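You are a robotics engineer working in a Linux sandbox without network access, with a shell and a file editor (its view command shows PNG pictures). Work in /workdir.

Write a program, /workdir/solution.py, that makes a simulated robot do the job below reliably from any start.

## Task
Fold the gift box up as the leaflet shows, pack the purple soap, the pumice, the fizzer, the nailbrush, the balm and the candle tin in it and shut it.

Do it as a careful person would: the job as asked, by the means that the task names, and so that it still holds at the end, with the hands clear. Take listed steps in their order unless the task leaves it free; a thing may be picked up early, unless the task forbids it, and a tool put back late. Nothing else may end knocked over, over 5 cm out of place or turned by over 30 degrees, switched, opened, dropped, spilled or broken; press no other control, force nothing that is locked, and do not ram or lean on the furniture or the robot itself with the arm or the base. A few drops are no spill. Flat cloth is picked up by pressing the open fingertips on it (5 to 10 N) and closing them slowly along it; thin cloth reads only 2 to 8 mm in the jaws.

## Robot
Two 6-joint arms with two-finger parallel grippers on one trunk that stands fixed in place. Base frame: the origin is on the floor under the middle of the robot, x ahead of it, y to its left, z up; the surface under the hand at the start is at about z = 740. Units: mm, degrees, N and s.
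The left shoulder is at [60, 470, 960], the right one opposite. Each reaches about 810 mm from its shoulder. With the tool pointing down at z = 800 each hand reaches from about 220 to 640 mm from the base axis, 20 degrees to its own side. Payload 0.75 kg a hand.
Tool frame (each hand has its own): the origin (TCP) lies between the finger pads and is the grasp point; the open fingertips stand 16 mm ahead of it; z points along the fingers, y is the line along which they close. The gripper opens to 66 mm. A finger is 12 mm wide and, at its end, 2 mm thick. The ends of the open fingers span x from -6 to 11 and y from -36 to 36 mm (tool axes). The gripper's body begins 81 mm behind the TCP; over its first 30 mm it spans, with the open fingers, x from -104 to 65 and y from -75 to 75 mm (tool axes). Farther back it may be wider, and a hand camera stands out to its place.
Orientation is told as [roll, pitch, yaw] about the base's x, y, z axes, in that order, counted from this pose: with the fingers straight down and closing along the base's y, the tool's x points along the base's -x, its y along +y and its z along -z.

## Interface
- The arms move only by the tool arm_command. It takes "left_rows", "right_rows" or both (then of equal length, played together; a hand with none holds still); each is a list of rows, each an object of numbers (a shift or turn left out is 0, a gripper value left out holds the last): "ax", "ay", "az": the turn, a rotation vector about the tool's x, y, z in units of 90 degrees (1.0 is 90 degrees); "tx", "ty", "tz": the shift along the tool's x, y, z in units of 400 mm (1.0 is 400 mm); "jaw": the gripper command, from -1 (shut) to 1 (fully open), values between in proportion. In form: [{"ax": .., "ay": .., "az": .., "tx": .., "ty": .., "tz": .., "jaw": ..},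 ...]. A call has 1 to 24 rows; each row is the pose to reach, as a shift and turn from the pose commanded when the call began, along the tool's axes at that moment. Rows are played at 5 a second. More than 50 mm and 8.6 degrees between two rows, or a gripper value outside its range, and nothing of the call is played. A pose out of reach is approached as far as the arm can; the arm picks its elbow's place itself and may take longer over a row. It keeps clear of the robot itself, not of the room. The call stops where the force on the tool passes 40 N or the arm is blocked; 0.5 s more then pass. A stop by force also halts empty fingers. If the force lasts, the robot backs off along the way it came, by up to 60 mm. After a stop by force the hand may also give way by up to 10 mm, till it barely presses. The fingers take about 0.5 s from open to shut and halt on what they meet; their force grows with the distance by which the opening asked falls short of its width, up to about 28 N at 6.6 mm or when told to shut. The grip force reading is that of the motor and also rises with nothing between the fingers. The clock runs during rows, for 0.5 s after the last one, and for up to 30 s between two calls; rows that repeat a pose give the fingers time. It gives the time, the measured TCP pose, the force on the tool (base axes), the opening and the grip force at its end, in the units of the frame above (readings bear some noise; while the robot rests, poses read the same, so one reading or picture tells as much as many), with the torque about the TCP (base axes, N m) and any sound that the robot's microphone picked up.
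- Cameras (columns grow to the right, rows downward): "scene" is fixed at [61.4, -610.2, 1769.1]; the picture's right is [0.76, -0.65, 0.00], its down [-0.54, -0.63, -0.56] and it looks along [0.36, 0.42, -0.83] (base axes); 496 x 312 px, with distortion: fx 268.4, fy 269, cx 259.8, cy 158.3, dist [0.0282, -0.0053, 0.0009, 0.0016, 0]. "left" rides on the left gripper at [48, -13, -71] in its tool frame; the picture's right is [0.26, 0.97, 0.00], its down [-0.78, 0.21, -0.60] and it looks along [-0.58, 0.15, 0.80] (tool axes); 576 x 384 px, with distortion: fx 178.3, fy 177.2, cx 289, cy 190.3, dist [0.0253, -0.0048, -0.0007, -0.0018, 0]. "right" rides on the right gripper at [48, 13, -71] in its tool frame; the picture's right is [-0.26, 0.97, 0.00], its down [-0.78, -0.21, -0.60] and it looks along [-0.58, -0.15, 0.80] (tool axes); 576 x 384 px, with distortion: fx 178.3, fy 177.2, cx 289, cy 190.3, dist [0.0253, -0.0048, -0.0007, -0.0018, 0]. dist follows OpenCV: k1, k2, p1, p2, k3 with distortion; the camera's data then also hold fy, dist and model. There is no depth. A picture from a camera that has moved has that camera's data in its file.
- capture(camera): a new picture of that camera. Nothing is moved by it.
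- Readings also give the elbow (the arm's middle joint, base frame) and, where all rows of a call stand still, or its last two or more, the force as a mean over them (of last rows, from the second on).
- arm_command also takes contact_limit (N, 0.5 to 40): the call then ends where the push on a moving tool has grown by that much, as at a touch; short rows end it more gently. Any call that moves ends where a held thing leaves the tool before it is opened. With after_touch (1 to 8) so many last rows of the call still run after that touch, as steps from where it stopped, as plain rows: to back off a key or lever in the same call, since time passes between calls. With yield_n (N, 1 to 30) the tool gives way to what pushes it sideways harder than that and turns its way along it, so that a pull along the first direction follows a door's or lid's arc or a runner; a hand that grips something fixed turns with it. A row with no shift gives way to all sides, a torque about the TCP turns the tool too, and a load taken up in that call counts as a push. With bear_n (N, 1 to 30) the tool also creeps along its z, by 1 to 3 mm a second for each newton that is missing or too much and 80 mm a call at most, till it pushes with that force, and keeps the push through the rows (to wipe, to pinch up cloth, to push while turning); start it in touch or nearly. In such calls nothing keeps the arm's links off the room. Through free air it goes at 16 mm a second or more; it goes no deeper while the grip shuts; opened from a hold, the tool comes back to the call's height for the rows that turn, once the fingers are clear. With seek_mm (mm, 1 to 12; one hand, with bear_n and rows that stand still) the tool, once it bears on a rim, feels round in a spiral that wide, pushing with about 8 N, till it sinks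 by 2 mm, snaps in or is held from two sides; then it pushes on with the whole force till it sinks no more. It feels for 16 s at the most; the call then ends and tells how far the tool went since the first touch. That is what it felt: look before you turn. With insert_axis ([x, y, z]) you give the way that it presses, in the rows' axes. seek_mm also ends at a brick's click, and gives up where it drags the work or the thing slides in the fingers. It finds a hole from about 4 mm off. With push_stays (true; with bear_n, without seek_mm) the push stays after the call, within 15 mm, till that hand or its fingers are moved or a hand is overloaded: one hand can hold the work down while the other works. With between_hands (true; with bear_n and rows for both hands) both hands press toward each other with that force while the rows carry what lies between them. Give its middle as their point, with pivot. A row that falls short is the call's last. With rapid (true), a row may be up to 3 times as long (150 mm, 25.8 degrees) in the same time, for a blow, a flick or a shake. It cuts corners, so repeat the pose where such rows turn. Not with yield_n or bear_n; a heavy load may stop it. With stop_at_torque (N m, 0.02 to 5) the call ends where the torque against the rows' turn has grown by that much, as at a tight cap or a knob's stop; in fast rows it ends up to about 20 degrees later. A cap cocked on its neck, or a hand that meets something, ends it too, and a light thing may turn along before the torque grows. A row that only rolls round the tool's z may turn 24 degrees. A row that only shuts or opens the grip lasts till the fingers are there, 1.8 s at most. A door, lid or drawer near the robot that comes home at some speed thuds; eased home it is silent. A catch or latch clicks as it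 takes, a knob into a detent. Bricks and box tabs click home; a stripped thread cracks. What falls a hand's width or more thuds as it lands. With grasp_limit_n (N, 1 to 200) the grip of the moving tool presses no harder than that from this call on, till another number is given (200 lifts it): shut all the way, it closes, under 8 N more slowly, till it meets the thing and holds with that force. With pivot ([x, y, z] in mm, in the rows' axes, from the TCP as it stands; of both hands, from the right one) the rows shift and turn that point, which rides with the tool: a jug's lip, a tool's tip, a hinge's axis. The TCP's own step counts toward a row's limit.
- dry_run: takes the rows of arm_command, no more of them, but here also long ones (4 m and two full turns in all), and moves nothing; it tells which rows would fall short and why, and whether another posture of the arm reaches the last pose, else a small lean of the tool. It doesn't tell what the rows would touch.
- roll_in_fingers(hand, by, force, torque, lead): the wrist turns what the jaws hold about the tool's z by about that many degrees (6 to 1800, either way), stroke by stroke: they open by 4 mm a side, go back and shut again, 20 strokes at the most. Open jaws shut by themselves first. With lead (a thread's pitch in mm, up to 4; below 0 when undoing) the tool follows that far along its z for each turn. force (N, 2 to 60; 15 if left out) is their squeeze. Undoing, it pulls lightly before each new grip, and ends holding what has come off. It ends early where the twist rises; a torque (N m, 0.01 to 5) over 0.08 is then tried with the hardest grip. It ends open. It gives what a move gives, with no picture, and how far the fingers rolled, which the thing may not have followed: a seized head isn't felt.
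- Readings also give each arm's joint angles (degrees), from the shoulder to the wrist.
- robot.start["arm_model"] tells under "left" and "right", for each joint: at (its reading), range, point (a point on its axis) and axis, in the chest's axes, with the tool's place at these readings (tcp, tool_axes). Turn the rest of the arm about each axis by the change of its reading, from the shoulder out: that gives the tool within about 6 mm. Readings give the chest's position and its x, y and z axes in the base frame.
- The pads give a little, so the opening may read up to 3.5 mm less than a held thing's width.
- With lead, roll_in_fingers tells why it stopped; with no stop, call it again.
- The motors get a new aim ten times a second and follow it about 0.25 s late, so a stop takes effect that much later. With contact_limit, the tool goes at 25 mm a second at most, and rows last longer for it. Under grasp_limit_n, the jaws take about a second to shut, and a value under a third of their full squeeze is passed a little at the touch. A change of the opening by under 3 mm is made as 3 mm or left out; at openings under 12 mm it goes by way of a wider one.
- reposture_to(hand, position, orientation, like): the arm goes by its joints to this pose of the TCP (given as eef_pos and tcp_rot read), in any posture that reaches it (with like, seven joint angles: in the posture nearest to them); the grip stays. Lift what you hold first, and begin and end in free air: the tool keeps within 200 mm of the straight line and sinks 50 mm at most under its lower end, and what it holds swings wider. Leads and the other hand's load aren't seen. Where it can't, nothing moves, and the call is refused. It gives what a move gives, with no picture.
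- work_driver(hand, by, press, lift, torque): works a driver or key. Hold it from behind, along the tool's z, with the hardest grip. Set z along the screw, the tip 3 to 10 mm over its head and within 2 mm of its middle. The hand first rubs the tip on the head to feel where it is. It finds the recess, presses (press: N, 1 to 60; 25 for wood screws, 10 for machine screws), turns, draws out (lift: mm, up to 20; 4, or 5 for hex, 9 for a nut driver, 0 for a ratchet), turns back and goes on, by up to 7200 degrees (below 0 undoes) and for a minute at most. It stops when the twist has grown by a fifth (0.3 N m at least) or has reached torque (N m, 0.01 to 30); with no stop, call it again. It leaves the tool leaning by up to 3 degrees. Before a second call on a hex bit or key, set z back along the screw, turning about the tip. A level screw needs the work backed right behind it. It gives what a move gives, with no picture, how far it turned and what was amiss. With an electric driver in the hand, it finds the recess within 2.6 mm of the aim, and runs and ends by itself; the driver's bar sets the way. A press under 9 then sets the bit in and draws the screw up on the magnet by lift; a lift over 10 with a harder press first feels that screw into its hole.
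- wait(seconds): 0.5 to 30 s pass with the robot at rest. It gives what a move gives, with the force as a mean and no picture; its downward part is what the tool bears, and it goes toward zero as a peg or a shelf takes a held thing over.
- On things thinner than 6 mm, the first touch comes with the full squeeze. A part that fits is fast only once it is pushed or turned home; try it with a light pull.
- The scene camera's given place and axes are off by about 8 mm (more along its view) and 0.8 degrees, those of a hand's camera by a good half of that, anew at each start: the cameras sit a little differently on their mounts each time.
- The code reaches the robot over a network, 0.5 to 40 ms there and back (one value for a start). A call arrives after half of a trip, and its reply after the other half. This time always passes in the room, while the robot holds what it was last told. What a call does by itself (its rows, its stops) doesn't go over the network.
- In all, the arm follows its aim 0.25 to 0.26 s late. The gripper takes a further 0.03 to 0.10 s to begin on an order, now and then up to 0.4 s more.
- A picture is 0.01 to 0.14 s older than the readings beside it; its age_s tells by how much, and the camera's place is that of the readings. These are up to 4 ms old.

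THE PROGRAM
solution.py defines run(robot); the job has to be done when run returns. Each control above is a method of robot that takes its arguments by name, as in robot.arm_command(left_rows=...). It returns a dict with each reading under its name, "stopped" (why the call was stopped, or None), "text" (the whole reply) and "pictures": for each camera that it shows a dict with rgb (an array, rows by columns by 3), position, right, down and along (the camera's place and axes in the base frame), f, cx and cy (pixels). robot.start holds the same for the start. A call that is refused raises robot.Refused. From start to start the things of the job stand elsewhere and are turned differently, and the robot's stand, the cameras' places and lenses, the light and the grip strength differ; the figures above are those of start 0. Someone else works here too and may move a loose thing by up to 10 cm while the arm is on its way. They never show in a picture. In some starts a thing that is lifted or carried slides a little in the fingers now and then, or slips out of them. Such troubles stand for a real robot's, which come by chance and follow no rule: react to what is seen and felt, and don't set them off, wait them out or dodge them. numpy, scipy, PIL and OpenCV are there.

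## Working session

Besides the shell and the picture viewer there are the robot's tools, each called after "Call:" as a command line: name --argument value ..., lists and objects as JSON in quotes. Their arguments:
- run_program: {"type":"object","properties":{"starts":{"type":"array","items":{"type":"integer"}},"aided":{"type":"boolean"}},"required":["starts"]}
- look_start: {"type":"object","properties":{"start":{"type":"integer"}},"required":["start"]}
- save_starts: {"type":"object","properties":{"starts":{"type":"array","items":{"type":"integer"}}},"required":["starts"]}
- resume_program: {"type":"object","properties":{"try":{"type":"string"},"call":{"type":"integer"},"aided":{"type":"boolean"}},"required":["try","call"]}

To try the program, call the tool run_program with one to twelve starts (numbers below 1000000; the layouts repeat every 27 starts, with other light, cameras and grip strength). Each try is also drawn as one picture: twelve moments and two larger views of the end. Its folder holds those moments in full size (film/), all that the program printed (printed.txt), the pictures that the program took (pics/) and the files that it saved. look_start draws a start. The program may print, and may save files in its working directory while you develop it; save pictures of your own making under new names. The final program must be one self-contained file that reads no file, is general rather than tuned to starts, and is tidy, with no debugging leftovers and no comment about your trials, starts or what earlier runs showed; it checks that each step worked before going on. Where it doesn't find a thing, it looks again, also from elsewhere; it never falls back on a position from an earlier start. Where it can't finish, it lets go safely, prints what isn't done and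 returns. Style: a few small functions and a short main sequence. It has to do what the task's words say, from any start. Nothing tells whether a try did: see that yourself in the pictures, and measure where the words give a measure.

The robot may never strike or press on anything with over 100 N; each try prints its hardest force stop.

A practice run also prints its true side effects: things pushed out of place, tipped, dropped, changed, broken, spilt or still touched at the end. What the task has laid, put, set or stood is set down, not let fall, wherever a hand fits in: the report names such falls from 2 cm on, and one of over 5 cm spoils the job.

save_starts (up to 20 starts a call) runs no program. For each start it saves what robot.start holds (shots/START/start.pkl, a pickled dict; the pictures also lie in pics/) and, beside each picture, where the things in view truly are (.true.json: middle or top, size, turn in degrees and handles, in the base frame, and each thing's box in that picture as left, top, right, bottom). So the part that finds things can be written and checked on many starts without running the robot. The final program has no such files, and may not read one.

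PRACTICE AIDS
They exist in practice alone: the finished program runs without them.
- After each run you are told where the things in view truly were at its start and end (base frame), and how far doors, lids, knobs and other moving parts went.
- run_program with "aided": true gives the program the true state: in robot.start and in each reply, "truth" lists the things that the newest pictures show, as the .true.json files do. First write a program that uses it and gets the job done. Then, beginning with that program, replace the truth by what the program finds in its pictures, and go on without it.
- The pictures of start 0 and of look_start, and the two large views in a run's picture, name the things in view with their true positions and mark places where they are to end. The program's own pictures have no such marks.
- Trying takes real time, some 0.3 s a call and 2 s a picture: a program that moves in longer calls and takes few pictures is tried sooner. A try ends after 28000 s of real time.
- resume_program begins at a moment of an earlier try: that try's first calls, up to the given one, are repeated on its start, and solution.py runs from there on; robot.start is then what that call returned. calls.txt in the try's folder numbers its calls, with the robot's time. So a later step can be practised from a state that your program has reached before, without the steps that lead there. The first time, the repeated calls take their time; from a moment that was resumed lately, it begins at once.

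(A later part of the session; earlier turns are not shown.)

Call:
resume_program --try "065_start0" --call 422 --aided true

```text
start 0: the program ran to its end; ended at 821 s after 22 calls; force stops 0; side effects: gift box lid is still touched; picture: runs/066_start0/film.png
truly, at the start (base frame, mm): gift box middle [390.0, 13.0, 741.0], turned 12.0 degrees; purple soap middle [550.0, 255.0, 750.0], turned 81.0 degrees; gift box inside top [389.0, 14.0, 743.0], turned 12.0 degrees; pumice middle [572.0, 496.0, 750.0], turned 145.0 degrees; fizzer middle [681.0, -171.0, 749.0], turned 29.0 degrees; nailbrush middle [674.0, -369.0, 751.0], turned 100.0 degrees; balm middle [423.0, 543.0, 749.0], turned 128.0 degrees; candle tin middle [529.0, -372.0, 749.0], turned -107.0 degrees; gift box left back ear middle [256.0, 104.0, 741.0], turned to 0.0 degrees (shut 90.0, open 0.0); gift box back wall middle [365.0, 127.0, 741.0], turned to -0.0 degrees (shut 90.0, open 0.0); gift box left lid wing middle [242.0, 219.0, 741.0], turned to 0.0 degrees (shut 90.0, open 0.0); gift box left side middle [280.0, -11.0, 741.0], turned to 0.0 degrees (shut 90.0, open 0.0); gift box lid middle [342.0, 237.0, 741.0], turned to 0.0 degrees (shut 90.0, open 0.0); gift box right back ear middle [475.0, 150.0, 741.0], turned to 0.0 degrees (shut 90.0, open 0.0); gift box right lid wing middle [441.0, 261.0, 741.0], turned to 0.0 degrees (shut 90.0, open 0.0); gift box lid flap middle [320.0, 342.0, 741.0], turned to 0.0 degrees (shut 90.0, open 0.0)
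truly, at the end (base frame, mm): gift box middle [408.0, -6.0, 741.0], turned -1.0 degrees; purple soap middle [550.0, 255.0, 750.0], turned 81.0 degrees; pumice middle [572.0, 496.0, 750.0], turned 145.0 degrees; fizzer middle [681.0, -171.0, 749.0], turned 29.0 degrees; nailbrush middle [674.0, -369.0, 751.0], turned 100.0 degrees; candle tin middle [529.0, -372.0, 749.0], turned -107.0 degrees; gift box lid flap middle [408.0, -72.0, 851.0], turned to 94.0 degrees (shut 90.0, open 0.0); gift box wall top middle [407.0, -94.0, 792.0], turned to 91.1 degrees (shut 90.0, open 0.0); gift box lid middle [409.0, 14.0, 831.0], turned to 68.8 degrees (shut 90.0, open 0.0); gift box front wall middle [407.0, -97.0, 767.0], turned to 89.4 degrees (shut 90.0, open 0.0); gift box right lid wing middle [490.0, 1.0, 815.0], turned to 90.7 degrees (shut 90.0, open 0.0); gift box left lid wing middle [327.0, 2.0, 815.0], turned to 90.8 degrees (shut 90.0, open 0.0); gift box right side middle [495.0, -7.0, 767.0], turned to 89.4 degrees (shut 90.0, open 0.0); gift box left side middle [322.0, -5.0, 767.0], turned to 89.4 degrees (shut 90.0, open 0.0); gift box back wall middle [409.0, 88.0, 767.0], turned to 84.5 degrees (shut 90.0, open 0.0); gift box right back ear middle [467.0, 82.0, 767.0], turned to 89.2 degrees (shut 90.0, open 0.0)
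truly, parts that move: gift box left back ear turns from 90 (shut) to 0 (open) degrees: 0 at the start, 0 to 89.3 on the way, 89.3 at the end; gift box back wall turns from 90 (shut) to 0 (open) degrees: -0 at the start, -0 to 90.5 on the way, 84.5 at the end; gift box left lid wing turns from 90 (shut) to 0 (open) degrees: 0 at the start, 0 to 90.8 on the way, 90.8 at the end; gift box left side turns from 90 (shut) to 0 (open) degrees: 0 at the start, 0 to 89.5 on the way, 89.4 at the end; gift box lid turns from 90 (shut) to 0 (open) degrees: 0 at the start, -1.5 to 91.9 on the way, 68.8 at the end; gift box right back ear turns from 90 (shut) to 0 (open) degrees: 0 at the start, 0 to 89.3 on the way, 89.2 at the end; gift box right lid wing turns from 90 (shut) to 0 (open) degrees: 0 at the start, 0 to 90.7 on the way, 90.7 at the end; gift box lid flap turns from 90 (shut) to 0 (open) degrees: 0 at the start, 0 to 107.3 on the way, 94 at the end
    . left gap 16 room 30 30
left (0, 270) (0, 0, 1)
429 140 [408.0, -5.0] 0.0 back=90 wing-=91 s-=90 lid=46 wing+=91 flap=94 rim=91 front=91 s+=90 | p[  2.  -6. 143.] e[2.  2.4 1.2] L[ 0.6 -1.6 -1.9] F8 w0.0
432 161 [408.0, -5.0] -1.0 back=90 wing-=91 s-=89 lid=68 wing+=91 flap=94 rim=91 front=89 s+=90 | p[  1. -31. 100.] e[1.1 0.9 1.4] L[ 0.7 -1.3 -1.3] F10 w0.0
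434 push [408.0, -5.0] -1.0 wing-=91 s-=89 lid=68 wing+=91 flap=107 inner=88 rim=91 front=89 s+=89 | p[ -0. -73.  77.] e[-0.1 -1.1 -3.4] L[-3.1 -3.4  3.6] F7 w0.0
436 171 [408.0, -3.0] -1.0 wing-=91 lid=78 wing+=91 flap=104 inner=88 rim=91 front=89 s+=89 | p[ -1. -75.  62.] e[-0.8 -0.2 -2.4] L[-2.3 -3.   2.8] F2 w0.0
== MARK nearly call 436 t=812
439 press [408.0, -2.0] -1.0 wing-=91 s-=89 lid=90 wing+=91 flap=94 rim=91 front=89 s+=89 | p[ -1. -35.  51.] e[-0.5  2.9 -5.3] L[ 0.4 -0.8 -0.6] F11 w0.0
441 press [408.0, -2.0] -1.0 wing-=91 s-=89 lid=92 wing+=91 flap=94 rim=91 front=89 s+=89 | p[ -2. -33.  46.] e[ -1.9   4.8 -10.2] L[ 0.6 -1.  -7.6] F12 w0.0
444 free [408.0, -6.0] -1.0 back=84 wing-=91 s-=89 lid=69 wing+=91 flap=94 rim=91 front=89 s+=89 | p[  1. -38. 118.] e[1.4 0.  2. ] L[ 0.2 -0.6 -0.3] F4 w0.0
```

```bash
cd /workdir; ls; wc -l src/*.py dev.py solution.py; cat solution.py
```

```text
__pycache__
cal1.py
cal2.py
dev.py
dev0.py
ex.py
fake.py
feas.py
flatfit.py
geo.py
id1.py
id2.py
kin.py
lay.py
lib_dev.py
mot.py
old
pics
post.py
post2.py
post3.py
runs
shape1.py
shape2.py
shots
solution.py
src
start0
stiff.py
stiff2.py
t1.py
t2.py
t3.py
t4.py
tr.py
v
vw.py
   81 src/a_geometry.py
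  348 src/b_arm.py
   69 src/c_box.py
  358 src/e_fold.py
   77 dev.py
    5 solution.py
  938 total
exec(open('/workdir/dev.py').read())
def body(s,rig,box):
  box.angle.update(back=40,lid=0)
  shut_lid(rig,box)
run=session(body,('065_start0','back'))
```

```bash
cd /workdir; cat src/a_geometry.py src/b_arm.py
```

```text
import itertools
import re

import cv2
import numpy as np
from scipy.ndimage import map_coordinates
from scipy.optimize import least_squares
from scipy.spatial import cKDTree
from scipy.spatial.transform import Rotation

# ---------------------------------------------------------------- geometry

TABLE = 740.0
DOWN = np.diag([-1.0, 1.0, -1.0])
ZERO = np.zeros(3)


def rx(a):
    c, s = np.cos(np.radians(a)), np.sin(np.radians(a))
    return np.array([[1, 0, 0], [0, c, -s], [0, s, c]])


def ry(a):
    c, s = np.cos(np.radians(a)), np.sin(np.radians(a))
    return np.array([[c, 0, s], [0, 1, 0], [-s, 0, c]])


def rz(a):
    c, s = np.cos(np.radians(a)), np.sin(np.radians(a))
    return np.array([[c, -s, 0], [s, c, 0], [0, 0, 1]])


def pose(R=np.eye(3), p=ZERO):
    T = np.eye(4)
    T[:3, :3], T[:3, 3] = R, p
    return T


def on_table(x, y, yaw):
    return pose(rz(yaw), (x, y, TABLE))


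def inv(T):
    return pose(T[:3, :3].T, -T[:3, :3].T @ T[:3, 3])


def tf(T, points):
    return np.asarray(points, float) @ T[:3, :3].T + T[:3, 3]


def twist(x):
    return pose(Rotation.from_rotvec(x[3:6], degrees=True).as_matrix(), x[:3])


def untwist(T):
    return np.r_[T[:3, 3], Rotation.from_matrix(T[:3, :3]).as_rotvec(degrees=True)]


def between(A, B, f):
    return pose((A @ twist(untwist(inv(A) @ B) * f))[:3, :3], A[:3, 3] + (B[:3, 3] - A[:3, 3]) * f)


def raised(T, height):
    return pose(p=(0, 0, height)) @ T


def heading(v):
    return np.degrees(np.arctan2(v[1], v[0]))


def wrapped(angle, period=360):
    return (angle + period / 2) % period - period / 2


def unit(v):
    return v / (np.linalg.norm(v, axis=-1, keepdims=True) + 1e-9)



def down(force):
    return np.array([0, 0, -float(force)])

# ---------------------------------------------------------------- the arms

SIGN = {"left": -1, "right": 1}
OTHER = {"left": "right", "right": "left"}
UPPER_ARM, FOREARM, HAND = np.array([59.55, 0, 300]), 300.0, 199.75
LOW, HIGH = np.array([-173, -102, 22, -173, -103, -173]), np.array([173, 69, 176, 173, 124, 173])
STIFFNESS = np.array([1.1, 4.2, 4.3, 1.0, 3.5, 0.6])        # N m a degree
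SAG = np.array([0, 0.14, 0.11, 0.3, 0.3, 0])                # degrees a N m of weight
PLAY = np.array([0.1, 0.05, 0.2, 0.18, 0.22, 0.12])         # degrees lost to friction
PLAY_LOADED = np.array([0, 0.09, 0.06, 0, 0, 0])            # more of it for each N m
PARKED = np.array([12, -14, 108])                           # shoulder and elbow, out of the way
OPEN = 66.0


def shoulder(side):
    return np.array([60, -470.0 * SIGN[side], 960])


def chain(side, q):
    """The tool's pose, and a point on each joint's axis with that axis."""
    s, root = SIGN[side], shoulder(side)
    R1 = rz(s * q[0])
    elbow = root + R1 @ ry(q[1]) @ UPPER_ARM
    R3 = R1 @ ry(q[1] + q[2])
    wrist = elbow + R3[:, 2] * FOREARM
    R4 = R3 @ rz(s * q[3])
    R6 = R4 @ ry(q[4]) @ rz(s * q[5])
    axes = [[0, 0, s], R1[:, 1], R1[:, 1], s * R3[:, 2], R4[:, 1], s * R6[:, 2]]
    return pose(R6, wrist + R6[:, 2] * HAND), np.array([root, root, elbow, wrist, wrist, wrist]), np.array(axes)


def fk(side, q):
    return chain(side, q)[0]


def ik(side, T):
    """Joint angles with the elbow up; an arm that is too short comes out stretched."""
    s, w = SIGN[side], T[:3, 3] - T[:3, 2] * HAND - shoulder(side)
    upper, kink = np.linalg.norm(UPPER_ARM), heading(UPPER_ARM[[2, 0]])
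    d = min(np.linalg.norm(w), upper + FOREARM - 1e-6)
    rise = np.degrees(np.arccos((upper ** 2 + d ** 2 - FOREARM ** 2) / (2 * upper * d)))
    q1 = heading([w[2], np.hypot(w[0], w[1])]) - rise - kink
    q2 = 180 + kink - np.degrees(np.arccos((upper ** 2 + FOREARM ** 2 - d ** 2) / (2 * upper * FOREARM)))
    M = (rz(heading(w)) @ ry(q1 + q2)).T @ T[:3, :3]
    q4 = np.degrees(np.arccos(np.clip(M[2, 2], -1, 1)))
    return np.array([s * heading(w), q1, q2, s * heading(M[:2, 2]), q4, s * heading([-M[2, 0], M[2, 1]])])


def gravity(side, q):
    """The torque of the arm's own weight in each joint."""
    T, points, axes = chain(side, q)
    masses = [(2, 0.8, (points[1] + 2 * points[2]) / 3), (3, 0.75, (points[2] + points[3]) / 2),
              (6, 1.0, points[3] + 95 * T[:3, 2] - 15 * T[:3, 0])]
    torque = np.zeros(6)
    for n, mass, centre in masses:
        d = centre - points[:n]
        torque[:n] += mass * 9.81e-3 * (axes[:n, 1] * d[:, 0] - axes[:n, 0] * d[:, 1])
    return torque


def fingertip(finger=0, width=0.0):
    """The end of the +y or -y finger, or the point between the two, in the tool's frame."""
    return np.array([3.4, finger * (width / 2 + 0.5), 16])


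def tool_at(point, R, tip=fingertip()):
    return pose(R, np.asarray(point, float) - R @ tip)


def solid(*corners):
    grids = [np.linspace(a, b, int((b - a) / 14) + 2) for a, b in zip(corners[::2], corners[1::2])]
    return np.array(list(itertools.product(*grids)))


GRIPPER_BODY = np.concatenate([solid(-22, 22, -75, 75, -94, -74), solid(-33, 33, -75, 75, -99, -94),
                               solid(-113, -38, -23, 23, -128, -100), solid(22, 64, -25, 25, -92, -66),
                               solid(-32, 32, -30, 30, -225, -130)[::2]])
FINGER = np.concatenate([solid(-2, 8, 0, 2, 14, 16), solid(-14, 18, 3, 13, -12, -11), solid(-26, 27, 6, 25, -60, -38)])


def hand_points(width):
    finger = FINGER + [0, width / 2, 0]
    return np.concatenate([GRIPPER_BODY, finger, finger * [1, -1, 1]])


class Trouble(Exception):
    """A step could not be carried through."""


class Arm:
    """One soft arm: what it reads, what it was told, and how that differs from where it is."""

    def __init__(self, side):
        self.side = side
        self.offset = np.zeros(6)
        self.flex = np.array([0, 0, 0.3, -0.3, -0.2, 0])
        self.way = np.zeros(6)
        self.jaw = OPEN

    def resting(self):
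        """The command that holds the arm where it is: about what the robot puts in force at a stop."""
        return fk(self.side, self.q - SAG * gravity(self.side, self.q))

    def rebase(self):
        self.told, self.adrift = self.resting(), True
        self.aim, self.bias, self.way = self.q, np.zeros(6), np.zeros(6)

    def true_pose(self, q):
        return fk(self.side, q + self.offset + self.flex * gravity(self.side, q))

    def now(self):
        return self.true_pose(self.q)

    def goal(self):
        return self.true_pose(self.aim)

    def joints_for(self, T):
        q = ik(self.side, T)
        return q - self.offset - self.flex * gravity(self.side, q)

    def reaches(self, T):
        q = self.joints_for(T)
        return (q > LOW).all() and (q < HIGH).all()

    def solve(self, T):
        if not self.reaches(T):
            raise Trouble("out of the %s arm's reach" % self.side)
        return self.joints_for(T)

    def compliance(self, q, tip):
        """How far each joint gives for a force that the tip exerts."""
        T, points, axes = chain(self.side, q)
        return np.cross(axes, (tf(T, tip) - points) / 1e3) / STIFFNESS[:, None]

    def line(self, stations, step=12, tip=fingertip()):
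        """Rows (joint angles and their lead) along straight lines through poses or (pose, force) pairs."""
        A, lead, rows = self.goal(), self.bias, []
        for station in stations:
            B, force = station if isinstance(station, tuple) else (station, ZERO)
            new_lead = self.compliance(self.solve(B), tip) @ force
            d = untwist(inv(A) @ B)
            n = int(max(np.linalg.norm(d[:3]) / step, np.linalg.norm(d[3:]) / 4, abs(new_lead - lead).max() / 1.2)) + 1
            rows += [np.r_[self.solve(between(A, B, k / n)), lead + (new_lead - lead) * k / n] for k in range(1, n + 1)]
            A, lead = B, new_lead
        return rows

    def swing(self, postures):
        """Rows that lead by the joints through these postures."""
        rows = []
        for a, b in zip([self.aim] + postures, postures):
            qs = np.linspace(a, b, 40)
            poses = [fk(self.side, q) for q in qs]
            steps = np.array([untwist(inv(A) @ B) for A, B in zip(poses, poses[1:])])
            pace = np.maximum(np.linalg.norm(steps[:, :3], axis=1) / 42, np.linalg.norm(steps[:, 3:], axis=1) / 7.4)
            time = np.r_[0, np.cumsum(pace + 1e-9)]
            for t in np.linspace(0, time[-1], int(time[-1] + 0.99) + 1)[1:]:
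                rows.append(np.r_[a + (b - a) * np.interp(t, time, np.linspace(0, 1, 40)), np.zeros(6)])
        return rows

    def command(self):
        weight = gravity(self.side, self.aim)
        return fk(self.side, self.aim + self.bias - SAG * weight + self.way * (PLAY + PLAY_LOADED * abs(weight)))

    def commands(self, rows):
        """The poses to order so that the arm, sagging and sticking as it does, follows the rows."""
        poses, pace = [], 0
        for row in rows:
            change = np.where(abs(row[:6] - self.aim) > 0.01, row[:6] - self.aim, row[6:] - self.bias)
            way = np.where(abs(change) > 0.01, np.sign(change), self.way)
            turning = (way != self.way)[1:3]
            poses += poses[-1:] * 2 * int((turning & (pace > 0.3)).any())
            self.way, pace = way, abs(change[1:3])
            if turning.any():
                poses.append(self.command())
            self.aim, self.bias = row[:6], row[6:]
            poses.append(self.command())
        return poses or [self.told]


class Rig:
    """The two arms and the cameras; with `mirrored` the whole room is seen with left and right swapped."""

    def __init__(self, robot, mirrored=False):
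        self.robot = robot
        self.mirror = np.diag([1.0, -1.0 if mirrored else 1.0, 1.0, 1.0])
        self.name = dict(OTHER if mirrored else zip(SIGN, SIGN), scene="scene")
        self.arms = {side: Arm(side) for side in SIGN}
        self.read(robot.start)
        for arm in self.arms.values():
            arm.rebase()

    def read(self, reply):
        for side, arm in self.arms.items():
            name = self.name[side]
            R = Rotation.from_euler("xyz", reply[name + "_tcp_rot"], degrees=True).as_matrix() @ DOWN
            arm.measured = self.mirror @ pose(R, reply[name + "_eef_pos"]) @ self.mirror
            q = np.delete(reply[name + "_joint angles"], 2)
            arm.q = q + np.clip(ik(side, arm.measured) - q, -0.2, 0.2)
            arm.width, arm.squeeze = reply[name + "_width"], reply[name + "_finger_force"]
        self.reply = reply

    def anchor(self):
        """Rows count from the commanded pose, which no reading tells: so name it outright, in free air."""
        for side, arm in self.arms.items():
            if not arm.adrift:
                continue
            arm.told, arm.adrift = arm.command(), False
            T = self.mirror @ arm.told @ self.mirror
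            turn = Rotation.from_matrix(T[:3, :3] @ DOWN).as_euler("xyz", degrees=True)
            self.read(self.robot.reposture_to(hand=self.name[side], position=T[:3, 3].tolist(), orientation=turn.tolist(),
                                              like=np.insert(arm.aim, 2, 0).tolist()))

    def move(self, jaw=None, limit=None, **paths):
        """Play the rows of one arm or of both together; a list of jaw widths is spread over the rows."""
        orders = {side: self.arms[side].commands(rows) for side, rows in paths.items()}
        first, count = 0, max(map(len, orders.values()))
        while first < count:
            call = {"grasp_limit_n": limit} if limit else {}
            for side, poses in orders.items():
                arm, rows = self.arms[side], []
                widths = np.atleast_1d((jaw or {}).get(side, arm.jaw))
                for k in range(first, min(first + 24, count)):
                    T = poses[min(k, len(poses) - 1)]
                    step = untwist(self.mirror @ inv(arm.told) @ T @ self.mirror) / np.repeat([400, 90], 3)
                    arm.jaw = float(np.interp(k + 1, np.linspace(0, count, len(widths)), widths))
                    rows.append(dict(zip(("tx", "ty", "tz", "ax", "ay", "az"), step.tolist()), jaw=arm.jaw / 33 - 1))
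                arm.told, call[self.name[side] + "_rows"] = T, rows
            self.read(self.robot.arm_command(**call))
            stop = self.reply["stopped"] or ("a move fell short" if "short" in self.reply["text"] else "")
            slip = re.search(r"row (\d+).*held thing left", stop)
            if stop and not slip:
                for arm in self.arms.values():
                    arm.rebase()
                raise Trouble(stop)
            first += int(slip[1]) if slip else 24
            for side in paths if slip else ():
                note("slip", stop)
                self.arms[side].told, self.arms[side].adrift = self.arms[side].resting(), True

    def follow(self, side, stations, step=12, tip=fingertip(), jaw=None, limit=None):
        self.move(jaw=None if jaw is None else {side: jaw}, limit=limit,
                  **{side: self.arms[side].line(stations, step, tip)})

    def land(self, side, T, tip, press, jaw=None):
        """Come down on the card and press; gives how much higher than thought it lies."""
        self.follow(side, [raised(T, 10), T, (T, down(10))], 12, tip, jaw, limit=200)
        level = np.clip(tf(self.arms[side].now(), tip)[2] - tf(T, tip)[2], -6, 6)
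        self.follow(side, [(raised(T, level), down(press)) if press else raised(T, level + 1)], 12, tip)
        return level

    def wait(self, seconds):
        self.read(self.robot.wait(seconds=seconds))

    def rise(self, height=110, jaw=None):
        """Lift the hands that are low straight up, side by side, till the fingertips are that high over the table."""
        lifts = {side: TABLE + height - tf(arm.goal(), fingertip())[2] for side, arm in self.arms.items()}
        paths = {}
        for side, arm in self.arms.items():
            T = arm.goal()
            fit = [h for h in np.linspace(0, max(lifts.values()), 6) if arm.reaches(raised(T, h))]
            if lifts[side] > 5 and fit:
                paths[side] = arm.line([raised(T, min(10, max(fit))), raised(T, max(fit))], 35)
        if paths:
            self.move(jaw=jaw, **paths)

    def travel(self, jaw=None, **goals):
        """Bring hands to poses in free air by way of their own sides; a hand with no goal is parked."""
        self.rise()
        self.anchor()
        postures = {side: self.arms[side].solve(T) for side, T in goals.items()}
        out, back = {}, {}
        for side, arm in self.arms.items():
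            wrist = postures.get(side, arm.aim)[3:]
            out[side] = arm.swing([np.r_[PARKED, arm.aim[3:]], np.r_[PARKED, wrist]])
        if any(out.values()):
            self.move(jaw=jaw, **out)
            jaw = None
        if postures:
            self.move(jaw=jaw, **{side: self.arms[side].swing([q]) for side, q in postures.items()})


# ---------------------------------------------------------------- choosing postures


def natural_turns(side, point, tilts=(0, 12, 24, 36)):
    """Ways to point the fingers at a spot from above, each with what it costs."""
    az = heading(np.asarray(point) - shoulder(side))
    return [(rz(az + swing) @ ry(-tilt) @ DOWN @ rz(roll), 0.2 * tilt) for tilt in tilts
            for swing in ((-30, 0, 30, 60 * SIGN[side]) if tilt else (0,)) for roll in range(-165, 180, 30)]


def straddling(az, lean=0, tilt=0, flip=1):
    """Fingers down and closing along that heading; the hand leans that way, and the `flip` finger is behind."""
    return rz(az + 90) @ rx(lean) @ ry(-tilt) @ DOWN @ rz(0 if flip > 0 else 180)


def slack(arm, poses, floor):
    """About how many mm are left, on a way through poses, to the joints' ends, the robot's body and the table."""
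    room, last = 30, None
    for T in poses:
        room = min(room, 603 - np.linalg.norm(T[:3, 3] - T[:3, 2] * HAND - shoulder(arm.side)))
        if room < 0:
            break
        q, body = ik(arm.side, T) - arm.offset, tf(T, GRIPPER_BODY)
        room = min(room, 3 * (HIGH - q).min(), 3 * (q - LOW)[[3, 5]].min(), 2 * (q[4] - 10),
                   np.maximum(body[:, 0] - 178, body[:, 2] - 835).min(), body[:, 2].min() - TABLE - floor,
                   30 if last is None else 170 - abs(q - last).max())
        last = q
    return room


def ranked(rig, side, options):
    """The options (poses, cost, jaw width, floor, result) that the hand can take, the roomiest first."""
    rated = [(slack(rig.arms[side], poses, floor), cost, poses, width, result) for poses, cost, width, floor, result in options]
    return sorted((r for r in rated if r[0] > 0), key=lambda r: r[1] - r[0])


def choose(rig, options):
    """The hand and the result of the roomiest option; `options` lists them for a hand."""
    best = [(r[0] - r[1], side, r[4]) for side in SIGN for r in ranked(rig, side, options(side))[:1]]
    if not best:
        raise Trouble("no hand gets there")
    note("score", [(round(b[0]), b[1]) for b in best])
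    return max(best, key=lambda b: b[0])[1:]


def choose_pair(rig, work, hold):
    """The working hand and the results of one option for each hand that keep well apart."""
    best = (-np.inf, -1)
    for side in SIGN:
        lists = [[(room, cost, np.concatenate([tf(T, hand_points(width)) for T in poses]), result)
                  for room, cost, poses, width, result in ranked(rig, hand, options(hand))]
                 for hand, options in ((side, work), (OTHER[side], hold))]
        for start in lists[0][:12:3] if lists[1] else []:
            picks = [start, None]
            for k in (1, 0, 1):
                room, cost, points, _ = picks[1 - k]
                tree = cKDTree(points)
                gaps = [tree.query(r[2], distance_upper_bound=52)[0].min() - 22 for r in lists[k]]
                scores = [min(gap, room, r[0]) + 0.3 * (min(gap, 30) + room + r[0]) - cost - r[1] - 99 * (gap < 0)
                          for gap, r in zip(gaps, lists[k])]
                picks[k] = lists[k][int(np.argmax(scores))]
            best = max(best, (max(scores), gaps[int(np.argmax(scores))], side, picks), key=lambda b: b[0])
    if best[1] < 0:
        raise Trouble("the two hands find no room")
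    note("%s gap %.0f room %.0f %.0f" % (best[2], best[1], best[3][0][0], best[3][1][0]))
    return best[2], best[3][0][3], best[3][1][3]
```

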